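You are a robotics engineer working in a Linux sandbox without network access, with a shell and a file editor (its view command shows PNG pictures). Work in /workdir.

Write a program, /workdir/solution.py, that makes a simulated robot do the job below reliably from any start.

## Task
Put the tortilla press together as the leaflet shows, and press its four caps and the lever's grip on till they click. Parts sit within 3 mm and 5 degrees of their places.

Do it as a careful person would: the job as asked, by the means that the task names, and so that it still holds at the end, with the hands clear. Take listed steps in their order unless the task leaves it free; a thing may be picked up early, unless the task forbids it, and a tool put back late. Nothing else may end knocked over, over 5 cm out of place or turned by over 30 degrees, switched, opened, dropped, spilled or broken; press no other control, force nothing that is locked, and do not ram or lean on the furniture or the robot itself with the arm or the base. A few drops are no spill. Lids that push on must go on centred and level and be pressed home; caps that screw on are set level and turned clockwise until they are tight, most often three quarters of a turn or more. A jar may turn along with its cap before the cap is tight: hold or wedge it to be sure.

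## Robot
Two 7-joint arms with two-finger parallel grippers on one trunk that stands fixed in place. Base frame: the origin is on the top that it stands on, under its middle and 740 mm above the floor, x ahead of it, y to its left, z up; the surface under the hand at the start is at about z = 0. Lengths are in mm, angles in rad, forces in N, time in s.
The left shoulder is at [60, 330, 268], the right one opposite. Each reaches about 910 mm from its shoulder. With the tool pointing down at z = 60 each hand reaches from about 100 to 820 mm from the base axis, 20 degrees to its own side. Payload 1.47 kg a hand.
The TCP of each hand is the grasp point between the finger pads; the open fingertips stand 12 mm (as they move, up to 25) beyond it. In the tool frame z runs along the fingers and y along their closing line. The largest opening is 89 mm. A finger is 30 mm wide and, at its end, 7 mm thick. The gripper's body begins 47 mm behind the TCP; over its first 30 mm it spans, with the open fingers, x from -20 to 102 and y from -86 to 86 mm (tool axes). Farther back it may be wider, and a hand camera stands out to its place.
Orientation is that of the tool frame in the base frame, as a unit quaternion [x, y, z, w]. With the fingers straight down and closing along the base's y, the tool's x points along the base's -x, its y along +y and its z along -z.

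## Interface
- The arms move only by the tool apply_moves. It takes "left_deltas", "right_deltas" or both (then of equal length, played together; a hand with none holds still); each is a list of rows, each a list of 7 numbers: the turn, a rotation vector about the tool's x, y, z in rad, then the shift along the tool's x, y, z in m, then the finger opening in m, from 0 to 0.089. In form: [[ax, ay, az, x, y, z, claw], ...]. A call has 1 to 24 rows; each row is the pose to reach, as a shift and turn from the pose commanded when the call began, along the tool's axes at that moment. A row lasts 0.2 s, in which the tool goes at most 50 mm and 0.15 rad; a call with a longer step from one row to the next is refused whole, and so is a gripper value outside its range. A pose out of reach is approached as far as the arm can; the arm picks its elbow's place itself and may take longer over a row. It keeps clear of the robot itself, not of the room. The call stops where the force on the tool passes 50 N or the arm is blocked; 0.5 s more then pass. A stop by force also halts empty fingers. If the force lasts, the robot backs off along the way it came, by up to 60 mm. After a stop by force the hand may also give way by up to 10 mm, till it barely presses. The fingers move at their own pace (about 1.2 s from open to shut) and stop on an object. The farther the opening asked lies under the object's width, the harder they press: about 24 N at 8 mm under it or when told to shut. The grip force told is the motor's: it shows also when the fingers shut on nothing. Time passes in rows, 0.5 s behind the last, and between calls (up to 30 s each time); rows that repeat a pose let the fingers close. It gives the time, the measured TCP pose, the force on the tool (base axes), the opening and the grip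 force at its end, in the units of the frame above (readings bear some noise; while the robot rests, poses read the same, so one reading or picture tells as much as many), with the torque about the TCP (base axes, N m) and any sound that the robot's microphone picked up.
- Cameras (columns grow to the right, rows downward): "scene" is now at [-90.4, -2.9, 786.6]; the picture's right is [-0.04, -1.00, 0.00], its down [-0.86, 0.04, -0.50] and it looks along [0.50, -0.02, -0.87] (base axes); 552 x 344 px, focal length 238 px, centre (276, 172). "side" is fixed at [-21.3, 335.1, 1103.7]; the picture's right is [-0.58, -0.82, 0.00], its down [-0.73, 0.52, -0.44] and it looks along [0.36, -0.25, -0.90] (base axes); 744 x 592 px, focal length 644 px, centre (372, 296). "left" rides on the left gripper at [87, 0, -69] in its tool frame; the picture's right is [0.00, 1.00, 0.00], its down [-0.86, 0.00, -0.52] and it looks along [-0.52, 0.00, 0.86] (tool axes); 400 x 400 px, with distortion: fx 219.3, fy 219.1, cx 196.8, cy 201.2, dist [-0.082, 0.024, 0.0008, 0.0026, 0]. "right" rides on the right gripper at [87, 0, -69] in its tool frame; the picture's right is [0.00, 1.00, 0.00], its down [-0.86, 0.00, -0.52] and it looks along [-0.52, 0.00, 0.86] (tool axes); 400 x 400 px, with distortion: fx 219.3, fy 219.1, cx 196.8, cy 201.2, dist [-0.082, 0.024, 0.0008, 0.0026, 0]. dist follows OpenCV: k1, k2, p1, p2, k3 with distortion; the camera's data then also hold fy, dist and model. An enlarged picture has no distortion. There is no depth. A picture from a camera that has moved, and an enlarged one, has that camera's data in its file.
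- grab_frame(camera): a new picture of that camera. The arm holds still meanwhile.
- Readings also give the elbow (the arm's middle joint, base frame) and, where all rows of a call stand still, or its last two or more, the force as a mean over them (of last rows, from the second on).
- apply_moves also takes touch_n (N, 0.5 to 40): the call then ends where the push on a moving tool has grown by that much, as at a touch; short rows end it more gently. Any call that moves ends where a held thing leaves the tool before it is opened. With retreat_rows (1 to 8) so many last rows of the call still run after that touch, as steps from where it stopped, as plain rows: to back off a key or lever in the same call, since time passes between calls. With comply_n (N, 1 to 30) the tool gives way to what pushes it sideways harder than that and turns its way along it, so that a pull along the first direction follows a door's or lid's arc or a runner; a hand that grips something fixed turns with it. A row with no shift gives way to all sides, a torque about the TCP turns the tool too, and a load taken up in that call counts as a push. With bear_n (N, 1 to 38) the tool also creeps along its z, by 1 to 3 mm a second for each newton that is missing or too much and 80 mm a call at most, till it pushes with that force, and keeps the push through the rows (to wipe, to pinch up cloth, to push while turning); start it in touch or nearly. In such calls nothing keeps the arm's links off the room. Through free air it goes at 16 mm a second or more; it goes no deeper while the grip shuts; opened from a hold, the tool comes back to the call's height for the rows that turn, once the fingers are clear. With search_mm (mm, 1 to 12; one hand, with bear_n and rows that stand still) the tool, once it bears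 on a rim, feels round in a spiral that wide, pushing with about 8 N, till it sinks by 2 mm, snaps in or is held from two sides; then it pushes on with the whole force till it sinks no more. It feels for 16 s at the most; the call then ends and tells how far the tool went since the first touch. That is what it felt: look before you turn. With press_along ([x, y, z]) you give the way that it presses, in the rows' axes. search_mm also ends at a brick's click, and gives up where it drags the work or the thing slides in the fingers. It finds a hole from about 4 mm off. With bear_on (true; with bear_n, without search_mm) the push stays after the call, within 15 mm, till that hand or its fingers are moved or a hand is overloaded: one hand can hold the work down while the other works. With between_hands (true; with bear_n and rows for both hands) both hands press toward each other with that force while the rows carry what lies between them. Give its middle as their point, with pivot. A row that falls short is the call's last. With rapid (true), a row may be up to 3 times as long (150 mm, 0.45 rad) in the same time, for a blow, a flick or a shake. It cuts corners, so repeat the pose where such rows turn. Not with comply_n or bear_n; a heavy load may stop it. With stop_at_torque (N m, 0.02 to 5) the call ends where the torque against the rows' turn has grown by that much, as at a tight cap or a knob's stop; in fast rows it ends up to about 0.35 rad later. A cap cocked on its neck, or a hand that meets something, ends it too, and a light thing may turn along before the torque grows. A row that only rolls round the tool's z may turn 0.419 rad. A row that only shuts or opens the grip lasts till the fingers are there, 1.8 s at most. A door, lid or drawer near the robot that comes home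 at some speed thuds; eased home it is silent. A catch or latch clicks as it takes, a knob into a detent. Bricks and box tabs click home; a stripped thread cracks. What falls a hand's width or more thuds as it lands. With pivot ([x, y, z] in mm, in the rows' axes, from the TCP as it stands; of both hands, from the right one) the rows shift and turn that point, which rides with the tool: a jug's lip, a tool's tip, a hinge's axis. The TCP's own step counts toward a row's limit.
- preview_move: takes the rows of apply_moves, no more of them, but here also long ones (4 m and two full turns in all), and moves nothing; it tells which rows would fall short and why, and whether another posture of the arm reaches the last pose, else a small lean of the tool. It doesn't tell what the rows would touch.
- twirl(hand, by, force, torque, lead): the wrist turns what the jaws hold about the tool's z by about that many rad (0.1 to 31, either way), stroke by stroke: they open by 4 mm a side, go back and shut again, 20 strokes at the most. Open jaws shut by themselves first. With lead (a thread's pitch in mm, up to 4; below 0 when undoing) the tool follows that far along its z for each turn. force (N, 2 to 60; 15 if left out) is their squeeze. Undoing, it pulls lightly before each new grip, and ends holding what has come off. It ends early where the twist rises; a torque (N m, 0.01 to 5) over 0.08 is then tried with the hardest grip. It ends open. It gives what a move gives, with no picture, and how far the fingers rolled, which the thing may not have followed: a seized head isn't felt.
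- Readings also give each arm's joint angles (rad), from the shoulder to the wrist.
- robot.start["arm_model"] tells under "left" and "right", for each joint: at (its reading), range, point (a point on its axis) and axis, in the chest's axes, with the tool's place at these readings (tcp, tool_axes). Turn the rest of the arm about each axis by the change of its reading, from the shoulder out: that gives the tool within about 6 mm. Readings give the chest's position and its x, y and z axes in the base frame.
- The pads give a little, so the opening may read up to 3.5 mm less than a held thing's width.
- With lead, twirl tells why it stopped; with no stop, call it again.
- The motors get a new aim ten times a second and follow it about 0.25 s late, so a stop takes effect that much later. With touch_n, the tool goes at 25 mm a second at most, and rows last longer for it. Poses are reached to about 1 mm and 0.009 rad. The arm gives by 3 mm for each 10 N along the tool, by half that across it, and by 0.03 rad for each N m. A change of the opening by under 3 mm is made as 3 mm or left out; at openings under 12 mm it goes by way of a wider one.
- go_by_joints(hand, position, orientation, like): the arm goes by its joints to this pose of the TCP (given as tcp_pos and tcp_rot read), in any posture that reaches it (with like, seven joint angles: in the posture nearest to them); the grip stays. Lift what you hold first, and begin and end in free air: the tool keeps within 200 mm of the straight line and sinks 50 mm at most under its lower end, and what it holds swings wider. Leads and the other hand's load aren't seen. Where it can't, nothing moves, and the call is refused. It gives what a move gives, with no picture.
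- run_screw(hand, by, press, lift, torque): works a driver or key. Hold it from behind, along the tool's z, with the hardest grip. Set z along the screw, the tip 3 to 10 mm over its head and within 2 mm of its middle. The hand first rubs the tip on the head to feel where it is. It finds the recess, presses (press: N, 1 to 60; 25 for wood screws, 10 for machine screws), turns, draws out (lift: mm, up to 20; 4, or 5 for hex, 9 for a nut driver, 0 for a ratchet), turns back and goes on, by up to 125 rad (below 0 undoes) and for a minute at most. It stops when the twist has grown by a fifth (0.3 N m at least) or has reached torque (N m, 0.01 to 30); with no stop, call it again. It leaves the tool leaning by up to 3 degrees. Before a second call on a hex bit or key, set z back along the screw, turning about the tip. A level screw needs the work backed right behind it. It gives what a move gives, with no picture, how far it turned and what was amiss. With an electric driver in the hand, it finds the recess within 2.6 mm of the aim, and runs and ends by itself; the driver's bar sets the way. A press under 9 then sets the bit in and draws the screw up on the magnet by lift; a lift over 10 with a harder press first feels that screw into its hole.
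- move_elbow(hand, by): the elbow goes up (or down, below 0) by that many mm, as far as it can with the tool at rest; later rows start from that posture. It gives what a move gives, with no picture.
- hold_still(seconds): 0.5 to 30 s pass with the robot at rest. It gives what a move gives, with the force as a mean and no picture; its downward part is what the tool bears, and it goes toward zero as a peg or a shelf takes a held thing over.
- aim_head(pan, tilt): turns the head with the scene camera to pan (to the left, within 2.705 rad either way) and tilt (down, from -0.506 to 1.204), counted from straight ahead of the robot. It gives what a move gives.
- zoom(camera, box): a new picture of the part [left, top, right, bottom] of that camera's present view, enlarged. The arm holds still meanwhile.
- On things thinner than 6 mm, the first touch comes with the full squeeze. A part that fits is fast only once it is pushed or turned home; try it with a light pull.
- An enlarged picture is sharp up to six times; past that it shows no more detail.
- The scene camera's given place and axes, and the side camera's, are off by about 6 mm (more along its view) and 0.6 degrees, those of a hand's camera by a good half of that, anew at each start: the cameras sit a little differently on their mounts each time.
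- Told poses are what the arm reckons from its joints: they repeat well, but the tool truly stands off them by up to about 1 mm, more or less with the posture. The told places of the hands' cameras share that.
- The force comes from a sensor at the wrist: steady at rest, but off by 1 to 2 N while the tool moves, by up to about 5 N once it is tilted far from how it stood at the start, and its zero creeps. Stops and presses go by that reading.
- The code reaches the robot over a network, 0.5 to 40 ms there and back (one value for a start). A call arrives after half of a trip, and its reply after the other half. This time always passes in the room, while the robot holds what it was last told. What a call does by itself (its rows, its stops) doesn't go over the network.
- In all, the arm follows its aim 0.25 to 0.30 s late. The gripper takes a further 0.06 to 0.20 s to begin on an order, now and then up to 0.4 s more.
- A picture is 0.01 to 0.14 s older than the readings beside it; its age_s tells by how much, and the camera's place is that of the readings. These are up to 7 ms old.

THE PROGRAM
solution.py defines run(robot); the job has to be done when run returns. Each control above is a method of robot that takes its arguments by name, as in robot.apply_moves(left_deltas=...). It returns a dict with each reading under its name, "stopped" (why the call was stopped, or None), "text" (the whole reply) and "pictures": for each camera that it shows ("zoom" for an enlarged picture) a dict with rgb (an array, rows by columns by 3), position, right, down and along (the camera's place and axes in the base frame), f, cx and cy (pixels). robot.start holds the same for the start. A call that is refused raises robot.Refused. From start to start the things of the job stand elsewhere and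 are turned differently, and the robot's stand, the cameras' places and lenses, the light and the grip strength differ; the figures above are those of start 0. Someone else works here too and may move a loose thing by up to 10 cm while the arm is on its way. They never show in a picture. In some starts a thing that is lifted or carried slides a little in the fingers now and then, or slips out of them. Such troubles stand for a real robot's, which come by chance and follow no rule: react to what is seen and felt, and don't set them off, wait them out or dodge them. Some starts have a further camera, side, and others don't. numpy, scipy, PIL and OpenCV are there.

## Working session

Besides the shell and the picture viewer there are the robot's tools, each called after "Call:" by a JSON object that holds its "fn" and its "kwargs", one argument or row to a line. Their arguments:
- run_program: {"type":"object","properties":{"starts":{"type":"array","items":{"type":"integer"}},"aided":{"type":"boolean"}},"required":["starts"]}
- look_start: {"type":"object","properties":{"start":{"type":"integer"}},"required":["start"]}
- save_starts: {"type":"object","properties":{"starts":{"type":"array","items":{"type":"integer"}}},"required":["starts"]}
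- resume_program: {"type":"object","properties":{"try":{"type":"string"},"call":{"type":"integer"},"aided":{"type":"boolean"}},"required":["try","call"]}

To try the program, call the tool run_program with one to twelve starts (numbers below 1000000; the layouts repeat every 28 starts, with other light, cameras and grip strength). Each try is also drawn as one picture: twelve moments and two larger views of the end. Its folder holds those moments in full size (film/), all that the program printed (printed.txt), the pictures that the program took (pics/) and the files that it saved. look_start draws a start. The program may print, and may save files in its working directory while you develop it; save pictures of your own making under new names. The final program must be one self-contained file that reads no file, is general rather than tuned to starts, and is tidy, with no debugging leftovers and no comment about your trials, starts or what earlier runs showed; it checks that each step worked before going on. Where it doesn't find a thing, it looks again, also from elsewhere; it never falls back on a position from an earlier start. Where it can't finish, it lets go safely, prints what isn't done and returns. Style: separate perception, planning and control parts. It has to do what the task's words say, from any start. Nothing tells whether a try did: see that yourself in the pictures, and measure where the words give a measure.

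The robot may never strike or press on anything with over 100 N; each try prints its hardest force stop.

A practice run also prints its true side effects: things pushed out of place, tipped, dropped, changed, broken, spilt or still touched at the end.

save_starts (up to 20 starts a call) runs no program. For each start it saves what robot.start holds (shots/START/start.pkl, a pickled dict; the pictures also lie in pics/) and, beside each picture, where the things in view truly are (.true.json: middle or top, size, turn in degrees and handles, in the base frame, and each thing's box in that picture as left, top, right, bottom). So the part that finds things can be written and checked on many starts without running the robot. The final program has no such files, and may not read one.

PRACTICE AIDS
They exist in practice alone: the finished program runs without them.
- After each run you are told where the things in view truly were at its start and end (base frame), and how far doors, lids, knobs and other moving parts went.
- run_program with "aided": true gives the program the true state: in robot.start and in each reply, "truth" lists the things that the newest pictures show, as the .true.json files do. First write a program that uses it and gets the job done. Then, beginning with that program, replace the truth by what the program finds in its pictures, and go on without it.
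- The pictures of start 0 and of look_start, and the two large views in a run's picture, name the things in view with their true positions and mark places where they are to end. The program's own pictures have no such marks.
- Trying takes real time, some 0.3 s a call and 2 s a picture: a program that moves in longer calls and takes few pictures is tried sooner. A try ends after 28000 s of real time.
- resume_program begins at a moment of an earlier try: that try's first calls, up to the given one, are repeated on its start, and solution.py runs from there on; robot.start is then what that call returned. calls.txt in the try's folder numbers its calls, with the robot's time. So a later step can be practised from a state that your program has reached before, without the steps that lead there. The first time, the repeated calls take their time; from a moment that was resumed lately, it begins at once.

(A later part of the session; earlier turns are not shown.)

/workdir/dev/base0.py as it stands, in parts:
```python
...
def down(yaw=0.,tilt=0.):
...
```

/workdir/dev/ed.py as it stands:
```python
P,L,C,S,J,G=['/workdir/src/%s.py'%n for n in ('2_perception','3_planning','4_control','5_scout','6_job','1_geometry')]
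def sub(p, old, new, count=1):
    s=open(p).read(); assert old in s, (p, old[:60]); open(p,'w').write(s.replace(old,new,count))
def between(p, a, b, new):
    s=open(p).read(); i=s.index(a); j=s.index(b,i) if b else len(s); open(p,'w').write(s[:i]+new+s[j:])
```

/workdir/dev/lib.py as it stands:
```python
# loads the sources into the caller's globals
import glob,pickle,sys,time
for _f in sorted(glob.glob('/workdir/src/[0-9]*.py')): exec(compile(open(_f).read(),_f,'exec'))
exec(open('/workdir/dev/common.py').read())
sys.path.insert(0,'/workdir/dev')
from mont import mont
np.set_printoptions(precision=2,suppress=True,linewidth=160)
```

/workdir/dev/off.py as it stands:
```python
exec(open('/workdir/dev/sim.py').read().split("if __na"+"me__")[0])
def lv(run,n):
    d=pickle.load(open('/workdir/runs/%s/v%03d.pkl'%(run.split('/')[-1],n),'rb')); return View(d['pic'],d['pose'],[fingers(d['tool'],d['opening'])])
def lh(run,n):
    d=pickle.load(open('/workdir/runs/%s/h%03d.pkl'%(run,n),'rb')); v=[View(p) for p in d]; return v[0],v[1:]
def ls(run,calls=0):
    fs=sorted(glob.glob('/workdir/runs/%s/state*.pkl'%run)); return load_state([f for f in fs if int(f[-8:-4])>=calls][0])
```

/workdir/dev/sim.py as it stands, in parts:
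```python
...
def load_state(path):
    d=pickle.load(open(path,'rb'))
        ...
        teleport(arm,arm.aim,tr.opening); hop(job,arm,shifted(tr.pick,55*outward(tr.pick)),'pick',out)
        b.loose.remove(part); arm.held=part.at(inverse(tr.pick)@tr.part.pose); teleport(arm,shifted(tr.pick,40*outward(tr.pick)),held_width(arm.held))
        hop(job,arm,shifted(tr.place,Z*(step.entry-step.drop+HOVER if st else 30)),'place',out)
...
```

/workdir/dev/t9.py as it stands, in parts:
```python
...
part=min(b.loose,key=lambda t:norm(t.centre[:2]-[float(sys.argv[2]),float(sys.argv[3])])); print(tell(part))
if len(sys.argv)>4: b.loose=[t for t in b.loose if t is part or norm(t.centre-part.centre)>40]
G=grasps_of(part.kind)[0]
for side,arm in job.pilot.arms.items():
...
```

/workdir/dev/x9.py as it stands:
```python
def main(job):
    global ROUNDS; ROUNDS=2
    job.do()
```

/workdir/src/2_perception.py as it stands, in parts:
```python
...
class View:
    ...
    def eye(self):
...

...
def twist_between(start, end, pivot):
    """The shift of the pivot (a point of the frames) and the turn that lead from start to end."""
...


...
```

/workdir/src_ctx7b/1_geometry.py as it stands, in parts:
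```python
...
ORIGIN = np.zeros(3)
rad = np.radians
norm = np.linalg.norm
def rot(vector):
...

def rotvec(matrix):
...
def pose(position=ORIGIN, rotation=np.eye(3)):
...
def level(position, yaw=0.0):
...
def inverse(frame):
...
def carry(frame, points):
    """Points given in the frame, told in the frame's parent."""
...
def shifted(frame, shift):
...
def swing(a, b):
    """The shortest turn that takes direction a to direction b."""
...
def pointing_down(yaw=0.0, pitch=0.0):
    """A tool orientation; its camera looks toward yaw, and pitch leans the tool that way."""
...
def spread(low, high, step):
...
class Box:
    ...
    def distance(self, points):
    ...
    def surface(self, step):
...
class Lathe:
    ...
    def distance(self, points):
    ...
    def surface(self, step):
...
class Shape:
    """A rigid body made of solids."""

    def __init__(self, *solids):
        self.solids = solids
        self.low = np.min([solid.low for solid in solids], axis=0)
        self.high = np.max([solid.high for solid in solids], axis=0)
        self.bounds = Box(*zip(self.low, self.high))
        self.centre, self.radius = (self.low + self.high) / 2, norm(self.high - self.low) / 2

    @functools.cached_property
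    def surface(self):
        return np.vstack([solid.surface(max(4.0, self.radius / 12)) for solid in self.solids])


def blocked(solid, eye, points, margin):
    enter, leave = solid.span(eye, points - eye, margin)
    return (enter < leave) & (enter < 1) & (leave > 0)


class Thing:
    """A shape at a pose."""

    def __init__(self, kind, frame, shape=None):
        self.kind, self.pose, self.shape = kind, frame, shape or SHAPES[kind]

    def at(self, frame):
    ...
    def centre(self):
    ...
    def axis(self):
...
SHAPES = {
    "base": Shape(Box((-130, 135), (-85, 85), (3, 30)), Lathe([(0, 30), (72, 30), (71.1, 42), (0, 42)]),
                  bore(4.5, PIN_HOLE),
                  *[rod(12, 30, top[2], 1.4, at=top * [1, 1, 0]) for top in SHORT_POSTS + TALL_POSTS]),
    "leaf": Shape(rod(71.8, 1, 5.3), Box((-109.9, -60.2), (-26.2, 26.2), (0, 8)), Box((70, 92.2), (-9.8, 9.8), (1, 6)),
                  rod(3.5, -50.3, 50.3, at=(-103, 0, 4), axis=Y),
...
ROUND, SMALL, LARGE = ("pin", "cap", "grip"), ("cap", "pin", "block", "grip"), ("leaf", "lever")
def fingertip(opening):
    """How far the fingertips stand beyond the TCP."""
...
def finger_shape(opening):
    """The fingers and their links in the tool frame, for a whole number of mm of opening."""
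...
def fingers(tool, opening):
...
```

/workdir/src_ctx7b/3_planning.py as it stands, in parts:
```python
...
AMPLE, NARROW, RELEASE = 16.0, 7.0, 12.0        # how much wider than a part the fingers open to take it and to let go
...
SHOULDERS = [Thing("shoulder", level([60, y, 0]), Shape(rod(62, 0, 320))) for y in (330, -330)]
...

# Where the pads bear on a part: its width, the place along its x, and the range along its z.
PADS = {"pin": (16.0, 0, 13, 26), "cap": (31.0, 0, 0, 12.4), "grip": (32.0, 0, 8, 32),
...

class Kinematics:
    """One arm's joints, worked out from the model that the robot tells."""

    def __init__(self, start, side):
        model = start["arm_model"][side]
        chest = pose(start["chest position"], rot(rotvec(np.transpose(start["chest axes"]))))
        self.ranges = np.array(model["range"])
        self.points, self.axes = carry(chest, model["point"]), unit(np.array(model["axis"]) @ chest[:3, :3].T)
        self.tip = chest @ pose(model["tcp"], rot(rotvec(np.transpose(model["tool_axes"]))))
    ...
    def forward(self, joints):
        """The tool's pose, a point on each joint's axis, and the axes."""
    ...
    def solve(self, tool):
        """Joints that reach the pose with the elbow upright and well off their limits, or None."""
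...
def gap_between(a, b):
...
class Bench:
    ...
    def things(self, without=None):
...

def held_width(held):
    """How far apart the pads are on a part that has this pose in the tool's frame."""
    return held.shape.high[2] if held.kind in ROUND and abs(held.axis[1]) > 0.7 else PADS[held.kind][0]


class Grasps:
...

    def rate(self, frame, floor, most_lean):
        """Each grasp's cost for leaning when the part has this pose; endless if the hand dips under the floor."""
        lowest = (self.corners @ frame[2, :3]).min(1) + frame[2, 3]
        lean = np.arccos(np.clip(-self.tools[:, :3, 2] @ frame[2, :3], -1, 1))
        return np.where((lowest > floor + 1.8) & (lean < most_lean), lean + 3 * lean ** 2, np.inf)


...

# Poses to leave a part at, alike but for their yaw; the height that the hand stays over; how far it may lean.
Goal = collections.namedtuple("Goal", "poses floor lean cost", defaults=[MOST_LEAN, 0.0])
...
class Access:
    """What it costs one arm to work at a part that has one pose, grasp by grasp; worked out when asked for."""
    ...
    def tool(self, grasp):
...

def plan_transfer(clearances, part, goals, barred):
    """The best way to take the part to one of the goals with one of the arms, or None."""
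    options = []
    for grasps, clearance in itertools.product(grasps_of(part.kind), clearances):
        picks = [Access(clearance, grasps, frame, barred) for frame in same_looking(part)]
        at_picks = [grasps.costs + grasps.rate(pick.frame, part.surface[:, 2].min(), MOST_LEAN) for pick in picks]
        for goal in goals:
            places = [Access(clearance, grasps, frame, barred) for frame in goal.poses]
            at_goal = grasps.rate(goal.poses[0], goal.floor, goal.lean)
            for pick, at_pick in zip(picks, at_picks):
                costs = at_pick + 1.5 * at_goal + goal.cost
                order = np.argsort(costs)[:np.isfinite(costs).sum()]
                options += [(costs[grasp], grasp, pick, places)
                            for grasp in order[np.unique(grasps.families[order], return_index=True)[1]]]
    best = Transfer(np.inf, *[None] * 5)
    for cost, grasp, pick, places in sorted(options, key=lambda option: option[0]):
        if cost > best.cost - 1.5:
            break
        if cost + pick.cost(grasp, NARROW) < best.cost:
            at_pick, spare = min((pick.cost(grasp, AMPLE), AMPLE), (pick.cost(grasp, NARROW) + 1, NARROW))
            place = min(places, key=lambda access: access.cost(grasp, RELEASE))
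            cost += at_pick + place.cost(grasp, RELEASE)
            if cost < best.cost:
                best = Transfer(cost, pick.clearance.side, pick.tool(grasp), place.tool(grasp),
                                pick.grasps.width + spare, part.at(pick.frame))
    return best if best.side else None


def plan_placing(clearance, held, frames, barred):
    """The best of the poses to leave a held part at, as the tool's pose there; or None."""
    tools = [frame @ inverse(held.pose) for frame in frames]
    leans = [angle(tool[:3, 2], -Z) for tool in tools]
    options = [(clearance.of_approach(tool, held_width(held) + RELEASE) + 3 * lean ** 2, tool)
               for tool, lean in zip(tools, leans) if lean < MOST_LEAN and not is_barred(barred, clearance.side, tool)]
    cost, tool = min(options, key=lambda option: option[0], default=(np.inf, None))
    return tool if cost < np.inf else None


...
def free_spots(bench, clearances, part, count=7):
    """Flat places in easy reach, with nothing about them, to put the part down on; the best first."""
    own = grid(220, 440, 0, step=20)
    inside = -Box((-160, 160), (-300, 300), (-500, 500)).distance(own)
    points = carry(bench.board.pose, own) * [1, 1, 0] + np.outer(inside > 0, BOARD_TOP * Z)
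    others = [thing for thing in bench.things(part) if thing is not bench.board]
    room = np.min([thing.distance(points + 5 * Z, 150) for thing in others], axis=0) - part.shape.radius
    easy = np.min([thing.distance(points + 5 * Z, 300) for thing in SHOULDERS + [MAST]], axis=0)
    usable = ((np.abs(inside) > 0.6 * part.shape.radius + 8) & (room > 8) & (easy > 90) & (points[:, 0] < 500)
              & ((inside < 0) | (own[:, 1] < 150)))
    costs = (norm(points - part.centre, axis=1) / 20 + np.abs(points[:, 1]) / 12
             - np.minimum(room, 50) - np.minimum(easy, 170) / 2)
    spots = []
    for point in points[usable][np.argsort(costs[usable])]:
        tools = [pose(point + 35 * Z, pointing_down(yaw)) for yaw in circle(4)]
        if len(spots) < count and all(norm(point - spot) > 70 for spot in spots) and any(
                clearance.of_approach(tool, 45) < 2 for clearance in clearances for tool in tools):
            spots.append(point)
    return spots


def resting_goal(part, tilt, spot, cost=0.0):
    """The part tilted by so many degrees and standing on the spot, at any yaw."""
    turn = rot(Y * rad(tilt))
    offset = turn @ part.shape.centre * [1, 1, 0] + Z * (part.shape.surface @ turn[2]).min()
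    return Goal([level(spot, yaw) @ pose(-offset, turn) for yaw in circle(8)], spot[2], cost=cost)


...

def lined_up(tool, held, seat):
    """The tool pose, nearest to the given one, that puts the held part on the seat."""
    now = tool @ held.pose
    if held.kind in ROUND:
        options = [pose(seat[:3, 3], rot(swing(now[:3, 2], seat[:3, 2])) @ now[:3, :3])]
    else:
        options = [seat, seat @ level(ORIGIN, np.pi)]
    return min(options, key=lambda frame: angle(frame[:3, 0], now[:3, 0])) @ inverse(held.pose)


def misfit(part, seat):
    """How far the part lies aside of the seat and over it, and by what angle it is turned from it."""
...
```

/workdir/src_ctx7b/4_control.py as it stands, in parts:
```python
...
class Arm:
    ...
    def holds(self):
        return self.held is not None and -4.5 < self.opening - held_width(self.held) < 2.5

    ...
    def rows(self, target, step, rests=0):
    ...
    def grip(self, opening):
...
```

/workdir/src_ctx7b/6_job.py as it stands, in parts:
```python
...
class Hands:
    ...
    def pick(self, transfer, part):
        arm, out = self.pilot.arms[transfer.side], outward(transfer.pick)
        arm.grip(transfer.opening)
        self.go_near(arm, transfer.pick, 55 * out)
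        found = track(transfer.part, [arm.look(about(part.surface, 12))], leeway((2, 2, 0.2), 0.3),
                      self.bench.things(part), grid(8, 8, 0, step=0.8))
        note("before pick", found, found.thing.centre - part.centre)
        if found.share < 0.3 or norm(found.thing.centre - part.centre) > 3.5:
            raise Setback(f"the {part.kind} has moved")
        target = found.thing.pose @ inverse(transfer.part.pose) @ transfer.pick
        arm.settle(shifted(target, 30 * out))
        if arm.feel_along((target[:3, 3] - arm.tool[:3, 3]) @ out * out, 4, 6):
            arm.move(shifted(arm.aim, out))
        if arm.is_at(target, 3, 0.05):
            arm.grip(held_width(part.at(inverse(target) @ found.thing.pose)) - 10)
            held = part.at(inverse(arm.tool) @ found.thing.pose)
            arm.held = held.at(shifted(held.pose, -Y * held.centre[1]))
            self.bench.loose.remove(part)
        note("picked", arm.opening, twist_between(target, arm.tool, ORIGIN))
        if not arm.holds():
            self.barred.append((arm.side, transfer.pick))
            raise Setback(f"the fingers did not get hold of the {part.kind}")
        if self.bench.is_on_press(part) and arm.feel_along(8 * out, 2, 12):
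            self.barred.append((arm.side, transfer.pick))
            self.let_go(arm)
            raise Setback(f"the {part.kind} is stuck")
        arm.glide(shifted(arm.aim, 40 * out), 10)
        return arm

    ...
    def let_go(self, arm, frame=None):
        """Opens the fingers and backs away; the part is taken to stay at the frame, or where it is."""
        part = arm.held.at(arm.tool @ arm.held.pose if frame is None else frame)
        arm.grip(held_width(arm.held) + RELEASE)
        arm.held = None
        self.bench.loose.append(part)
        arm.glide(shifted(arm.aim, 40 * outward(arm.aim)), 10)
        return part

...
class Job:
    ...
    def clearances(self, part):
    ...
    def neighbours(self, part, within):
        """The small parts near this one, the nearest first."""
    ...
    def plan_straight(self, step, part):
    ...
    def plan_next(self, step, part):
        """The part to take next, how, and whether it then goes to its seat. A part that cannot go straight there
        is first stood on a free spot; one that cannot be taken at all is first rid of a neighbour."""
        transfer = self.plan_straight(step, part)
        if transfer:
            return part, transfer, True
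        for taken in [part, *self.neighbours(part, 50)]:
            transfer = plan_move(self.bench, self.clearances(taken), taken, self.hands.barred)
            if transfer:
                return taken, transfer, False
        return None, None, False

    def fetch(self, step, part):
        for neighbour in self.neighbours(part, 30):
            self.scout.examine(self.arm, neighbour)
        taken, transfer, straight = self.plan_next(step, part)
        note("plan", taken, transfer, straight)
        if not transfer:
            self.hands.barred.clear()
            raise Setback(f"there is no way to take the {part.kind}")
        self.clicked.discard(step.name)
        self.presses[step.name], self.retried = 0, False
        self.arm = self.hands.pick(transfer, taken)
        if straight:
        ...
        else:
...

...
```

```bash
cd /workdir && export OMP_NUM_THREADS=1 OPENBLAS_NUM_THREADS=1; cat > dev/t10.py <<'E'
exec(open("/workdir/dev/off.py").read())
job=load_state('/workdir/runs/034_start142/state0116.pkl'); m=job.pilot.arms['right'].model
np.set_printoptions(precision=2,suppress=True,linewidth=160)
print(m.ranges.T)
def raw(self,tool):
    toward = tool[:3, 3] - 250 * tool[:3, 2] - self.points[0]
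    joints = np.array([self.sense * np.arctan2(toward[1], toward[0]), 0, 0, 2.1, 0, 1, 0])
    joints[6] = self.sense * rotvec(self.forward(joints)[0][:3, :3].T @ tool[:3, :3])[2]
    for _ in range(80):
        now, points, axes = self.forward(joints)
        error = twist_between(now, tool, ORIGIN) / [300, 300, 300, 1, 1, 1]
        if norm(error) < 1e-3: break
        slope = np.r_[np.cross(axes, now[:3, 3] - points).T / 300, axes.T] * [1, 1, 0, 1, 1, 1, 1]
        step = slope.T @ np.linalg.solve(slope @ slope.T + 1e-3 * np.eye(6), error)
        joints = joints + step * min(1, 0.4 / np.abs(step).max())
    return joints,norm(error),_
for yaw,p in [(112,0),(90,0),(135,0),(0,0),(270,0),(292,0),(112,15),(112,-15),(292,15),(292,-15)]:
    T=pose([89.5,-105.3,28],pointing_down(rad(yaw),rad(p))); print(yaw,p,*raw(m,T),m.solve(T) is not None, T[:3,2])
E
python dev/t10.py; grep -n "fall short" -A3 runs/*/log.txt | cut -c1-330 | head -8
```

```text
[[-3.05 -2.02 -3.05 -0.05 -3.05 -1.66 -3.05]
 [ 3.05  2.06  3.05  3.16  3.05  3.11  3.05]]
112 0 [ 1.44 -0.36  0.    3.1  -0.    0.4   2.63] 0.0003628218621452845 4 False [ 0.  0. -1.]
90 0 [ 1.44 -0.36  0.    3.1  -0.    0.4   3.01] 0.0003628234988092357 4 False [ 0.  0. -1.]
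135 0 [ 1.44 -0.36  0.    3.1  -0.    0.4   2.23] 0.0003628204365157245 4 False [ 0.  0. -1.]
0 0 [ 1.44 -0.36  0.    3.1  -0.    0.4  -1.7 ] 0.00036282787839663616 4 False [ 0.  0. -1.]
270 0 [ 1.44 -0.36  0.    3.1  -0.    0.4  -0.13] 0.0003628259758110874 4 False [ 0.  0. -1.]
292 0 [ 1.44 -0.36  0.    3.1  -0.    0.4  -0.51] 0.00036282719515165593 4 False [ 0.  0. -1.]
112 15 [ 1.51 -0.18  0.    2.9  -0.18  0.67  2.85] 1.997337543567324e-05 4 False [ 0.1  -0.24 -0.97]
112 -15 [ 1.57 -0.43  0.    3.23  0.8   0.13  1.98] 0.00039474172846243116 6 False [-0.1   0.24 -0.97]
292 15 [ 1.57 -0.43  0.    3.23  0.8   0.13 -1.16] 0.00039472007558128417 6 False [-0.1   0.24 -0.97]
292 -15 [ 1.51 -0.18  0.    2.9  -0.18  0.67 -0.29] 2.0565164865501568e-05 4 True [ 0.1  -0.24 -0.97]
runs/023_start88/log.txt:27:right hand would fall short: row 2 (row 2: the arm would meet the robot's body; short by 21.0 mm and 0.0 rad; another posture of the arm reaches the last pose)
runs/023_start88/log.txt-28-t168 c122 v27 SETBACK the right arm cannot reach the place
runs/023_start88/log.txt-29-t168 c122 v27 STEP thickness pin
runs/023_start88/log.txt-30-t174 c133 v27 follow base [base c[ 372.2 -120.1   62.4] yaw -89.8 tilt 0.0@-65 sh 0.70 sc 1640] [-0.  0.  0.]
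--
runs/023_start88/log.txt:45:right hand would fall short: row 2 (row 2: the arm would meet the robot's body; short by 16.0 mm and 0.0 rad; no clear posture reaches the last pose from here; it does with the tool turned by [0.227, -0.105, -0.087] rad about the base axes)
runs/023_start88/log.txt-46-t243 c190 v37 SETBACK the right arm cannot reach the place
runs/023_start88/log.txt-47-t243 c190 v37 STEP thickness pin
```

```bash
cd /workdir && python - <<'E'
exec(open('dev/ed.py').read())
between(L,'# Where the pads bear on a part','class Kinematics','''# The faces that a part is held by: how far apart they are, their middle, and how far from it they reach.
# Its flanks lie across its y, its ends across its z.
Faces = collections.namedtuple("Faces", "width middle reach")
FLANKS = {"pin": Faces(16.0, 19.5 * Z, 6.5), "cap": Faces(31.0, 6.2 * Z, 6.2), "grip": Faces(32.0, 20 * Z, 12),
          "block": Faces(21.6, ORIGIN, 10), "leaf": Faces(31.6, 12 * Z - 13 * X, 6),
          "lever": Faces(21.6, 7 * Z - 113 * X, 6)}
ENDS = {"pin": Faces(27.0, 13.5 * Z, 4), "cap": Faces(14.0, 7 * Z, 4), "grip": Faces(36.0, 18 * Z, 4),
        "lever": Faces(12.6, 7 * Z - 113 * X, 10)}
ALONG = {"leaf": (0, 25), "lever": (0, 27, -27, 54, -54)}       # how far from the middle a long part may be held

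# Tilts in degrees to leave a part at: upright, about to fall upright, lying, about to fall over, upside down.
RESTING = {"cap": [[0], [15, -15, 30, -30, 45, -45], [90, -90], [180]],
           "grip": [[0], [15, -15], [90, -90], [105, -105, 120, -120], [180]],
           "pin": [[0], [90, -90], [105, -105, 120, -120], [180]],
           "lever": [[0], [25, -25, 50, -50], [115, -115]]}


''')
between(L,'def held_width(','    def rate(self','''def held_faces(held):
    """The faces that the pads bear on, for a part that has this pose in the tool's frame."""
    return (ENDS if held.kind in ENDS and abs(held.axis[1]) > 0.7 else FLANKS)[held.kind]


class Grasps:
    """The ways to hold one kind of part by its flanks or its ends, as tool poses in the part's frame, `pitch` degrees
    apart. Those of one turn are parallel; those of one family differ only in depth."""

    def __init__(self, kind, by_ends, pitch, along=0):
        self.width, middle, reach = (ENDS if by_ends else FLANKS)[kind]
        pitches = [tilt for tilt in range(0, 360, pitch) if kind not in LARGE or (tilt + 15) % 180 <= 30]
        turns = [rot(X * by_ends * np.pi / 2) @ pointing_down(yaw, tilt)
                 for yaw in circle(1 if kind in ROUND and not by_ends else 2) for tilt in rad(pitches)]
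        self.middles, rows = [pose(middle + along * X - fingertip(self.width) * turn[:, 2], turn) for turn in turns], []
        for family, (turn, aside) in enumerate(itertools.product(range(len(turns)), range(-12, 13, 3))):
            line = spread(-reach, reach, 0.5)[:, None] * (Z if by_ends else turns[turn][2])
            for depth in np.arange(-6, 14, 0.5):
                tool = self.middles[turn] @ pose([aside, 0, depth])
                borne = 0.5 * ((np.abs(line[:, 0] - aside) < 13.5) & (line[:, 2] < depth - 1.5)).sum()
                fouls = kind == "leaf" and fingers(tool, self.width).surface[:, 2].min() < middle[2] - reach + 1.5
                if 4.5 + 2 * by_ends <= borne <= 18 and not fouls:
                    cost = 0.4 * max(0, 9 - borne) - 0.03 * borne + abs(aside) / 5 + abs(along) / 8 + by_ends
                    rows.append((tool, turn, family, cost))
        self.tools, self.turns, self.families, self.costs = (np.array(column) for column in zip(*rows))
        solids = [*SHAPES["hand"].solids, *finger_shape(int(self.width)).solids]
        corners = np.array([corner for solid in solids for corner in itertools.product(*zip(solid.low, solid.high))])
        self.corners = np.array([carry(tool, corners) for tool in self.tools], np.float32)

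''')
between(L,'@functools.cache\ndef grasps_of','# Poses to leave a part at, alike','''@functools.cache
def grasps_of(kind, fine):
    return [Grasps(kind, by_ends, 5 if fine else 15, along)
            for by_ends in (False, True)[:1 + (kind in ENDS)] for along in ALONG.get(kind, [0])]


def same_looking(part, fine=False):
    """The poses at which the part would lie just as it does."""
    if part.kind in ROUND:
        lean = np.arctan2(part.axis[1], part.axis[0]) if abs(part.axis[2]) < 0.995 else 0.0
        frame = pose(part.pose[:3, 3], rot(swing(Z, part.axis)) @ rot(Z * lean))
        return [frame @ level(ORIGIN, turn) for turn in circle(48 if fine else 16)]
    return [part.pose @ pose(ORIGIN, rot(X * turn)) for turn in circle(4 if part.kind == "block" else 1)]


''')
sub(L,'''def plan_transfer(clearances, part, goals, barred):
    """The best way to take the part to one of the goals with one of the arms, or None."""
    options = []
    for grasps, clearance in itertools.product(grasps_of(part.kind), clearances):
        picks = [Access(clearance, grasps, frame, barred) for frame in same_looking(part)]''','''def plan_transfer(clearances, part, goals, barred, fine=False):
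    """The best way to take the part to one of the goals with one of the arms, or None.
    A fine search takes long, but finds the narrow ways that there are in tight corners."""
    options = []
    for grasps, clearance in itertools.product(grasps_of(part.kind, fine), clearances):
        picks = [Access(clearance, grasps, frame, barred) for frame in same_looking(part, fine)]''')
sub(L,'held_width(held) + RELEASE','held_faces(held).width + RELEASE')
sub(L,'''    others = [thing for thing in bench.things(part) if thing is not bench.board]
    room = np.min([thing.distance(points + 5 * Z, 150) for thing in others], axis=0) - part.shape.radius
''','''    others, radius = [thing for thing in bench.things(part) if thing is not bench.board], min(part.shape.radius, 60)
    room = np.min([thing.distance(points + 5 * Z, 150) for thing in others], axis=0) - radius
''')
sub(L,'0.6 * part.shape.radius + 8','0.6 * radius + 8')
between(L,'def resting_goal(','def lined_up(','''def resting_goal(bench, part, tilt, spot, cost):
    """The part tilted by so many degrees and standing on the spot, at any yaw at which it has room."""
    turn = rot((Y if part.kind in ROUND else X) * rad(tilt))
    offset = turn @ part.shape.centre * [1, 1, 0] + Z * (part.shape.surface @ turn[2]).min()
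    frames = [level(spot, yaw) @ pose(-offset, turn) for yaw in circle(8)]
    if part.kind in LARGE:
        frames = [frame for frame in frames if all(
            gap_between(part.at(shifted(frame, 9 * Z)), thing) > 6 for thing in bench.things(part) + SHOULDERS)]
    return Goal(frames, spot[2], cost=cost)


def resting_goals(bench, clearances, part):
    """Groups of goals at which to leave the part on the bench, from the most wanted to the least."""
    spots = free_spots(bench, clearances, part)
    for tilts in RESTING.get(part.kind, [[0]]):
        yield [resting_goal(bench, part, tilt, spot, 0.4 * rank) for tilt in tilts for rank, spot in enumerate(spots)]


def plan_move(bench, clearances, part, barred, fine):
    """A transfer that leaves the part on a free spot: upright, or else so that it can be stood up next."""
    better = []
    for goals in resting_goals(bench, clearances, part):
        while goals := [goal for goal in goals if goal.poses]:
            transfer = plan_transfer(clearances, part, goals, barred, fine)
            if not transfer:
                break
            left = part.at(transfer.place @ inverse(transfer.pick) @ transfer.part.pose)
            if abs(left.axis[2]) > 0.1 or plan_transfer(clearances, left, better, barred):
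                return transfer
            goals = [goal._replace(poses=[frame for frame in goal.poses if sum(misfit(left, frame)[::2]) > 0.1])
                     for goal in goals]
        better += goals
    return None


''')
sub(C,'held_width(self.held)','held_faces(self.held).width')
sub(J,'''            arm.grip(held_width(part.at(inverse(target) @ found.thing.pose)) - 10)
            held = part.at(inverse(arm.tool) @ found.thing.pose)
            arm.held = held.at(shifted(held.pose, -Y * held.centre[1]))
''','''            faces = held_faces(part.at(inverse(target) @ found.thing.pose))
            arm.grip(faces.width - 10)
            held = inverse(arm.tool) @ found.thing.pose
            arm.held = part.at(shifted(held, -Y * carry(held, faces.middle)[1]))
''')
sub(J,'held_width(arm.held) + RELEASE','held_faces(arm.held).width + RELEASE')
sub(J,'''        for taken in [part, *self.neighbours(part, 50)]:
            transfer = plan_move(self.bench, self.clearances(taken), taken, self.hands.barred)
''','''        for fine, taken in itertools.product((False, True), [part, *self.neighbours(part, 50)]):
            transfer = plan_move(self.bench, self.clearances(taken), taken, self.hands.barred, fine)
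''')
sub(J,'''        for neighbour in self.neighbours(part, 30):
''','''        for neighbour in self.neighbours(part, 30 if self.plan_straight(step, part) else 50):
''')
E
grep -n "held_width\|PADS" src/*.py; sed -i 's/held_width(arm.held)/held_faces(arm.held).width/' dev/sim.py; sed -i 's/grasps_of(part.kind)/grasps_of(part.kind,False)/' dev/t7.py dev/t9.py
export OMP_NUM_THREADS=1 OPENBLAS_NUM_THREADS=1; (NS=1 python dev/sim.py runs/034_start142/state0116.pkl 2>&1 | cut -c1-250) & NS=1 python dev/sim.py dev/st2.pkl 2 2>&1 | cut -c1-250; wait
```

```text
dev/st2.pkl cap>l24/60/60(0@403,402) pin>l16/60/30(0@162,142) pin:r3/0/0 Pr0 14s
2 cap>r3/5/5(0@482,-298) pin>l16/60/30(0@162,142) pin:r3/0/0 Pr0 42s
Still running in the background as job /tmp/bash_jobs.1000/5d59cf81ce20 (pid 10424).
```

```bash
cd /workdir && J=/tmp/bash_jobs.1000/5d59cf81ce20; cat $J/stdout; cat $J/rc 2>/dev/null; ps aux | grep -E "sim.py" | grep -v grep | cut -c1-150; grep -c "fine" src/3_planning.py src/6_job.py
```

```text
dev/st2.pkl cap>l24/60/60(0@403,402) pin>l16/60/30(0@162,142) pin:r3/0/0 Pr0 14s
2 cap>r3/5/5(0@482,-298) pin>l16/60/30(0@162,142) pin:r3/0/0 Pr0 42s
runs/034_start142/state0116.pkl cap>r3/5/5(0@482,-297) pin>r9/0/15(105@482,3) pin>l2/15/0(105@482,3) pin>l1/0/15(105@482,3) pin>r2/15/0(105@482,3) pin>r1/0/15(105@482,3) pin>r2/15/0(105@482,3) Pr0 824s
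0
src/3_planning.py:10
src/6_job.py:2
```

```bash
cd /workdir && wc -l src/*.py && ls runs | tail -15
```

```text
   324 src/1_geometry.py
   434 src/2_perception.py
   543 src/3_planning.py
   223 src/4_control.py
   233 src/5_scout.py
   394 src/6_job.py
  2151 total
032_start141
032_start142
032_start146
032_start148
032_start149
032_start152
032_start153
032_start154
032_start157
032_start159
032_start162
033_start141
033_start153
033_start154
034_start142
```

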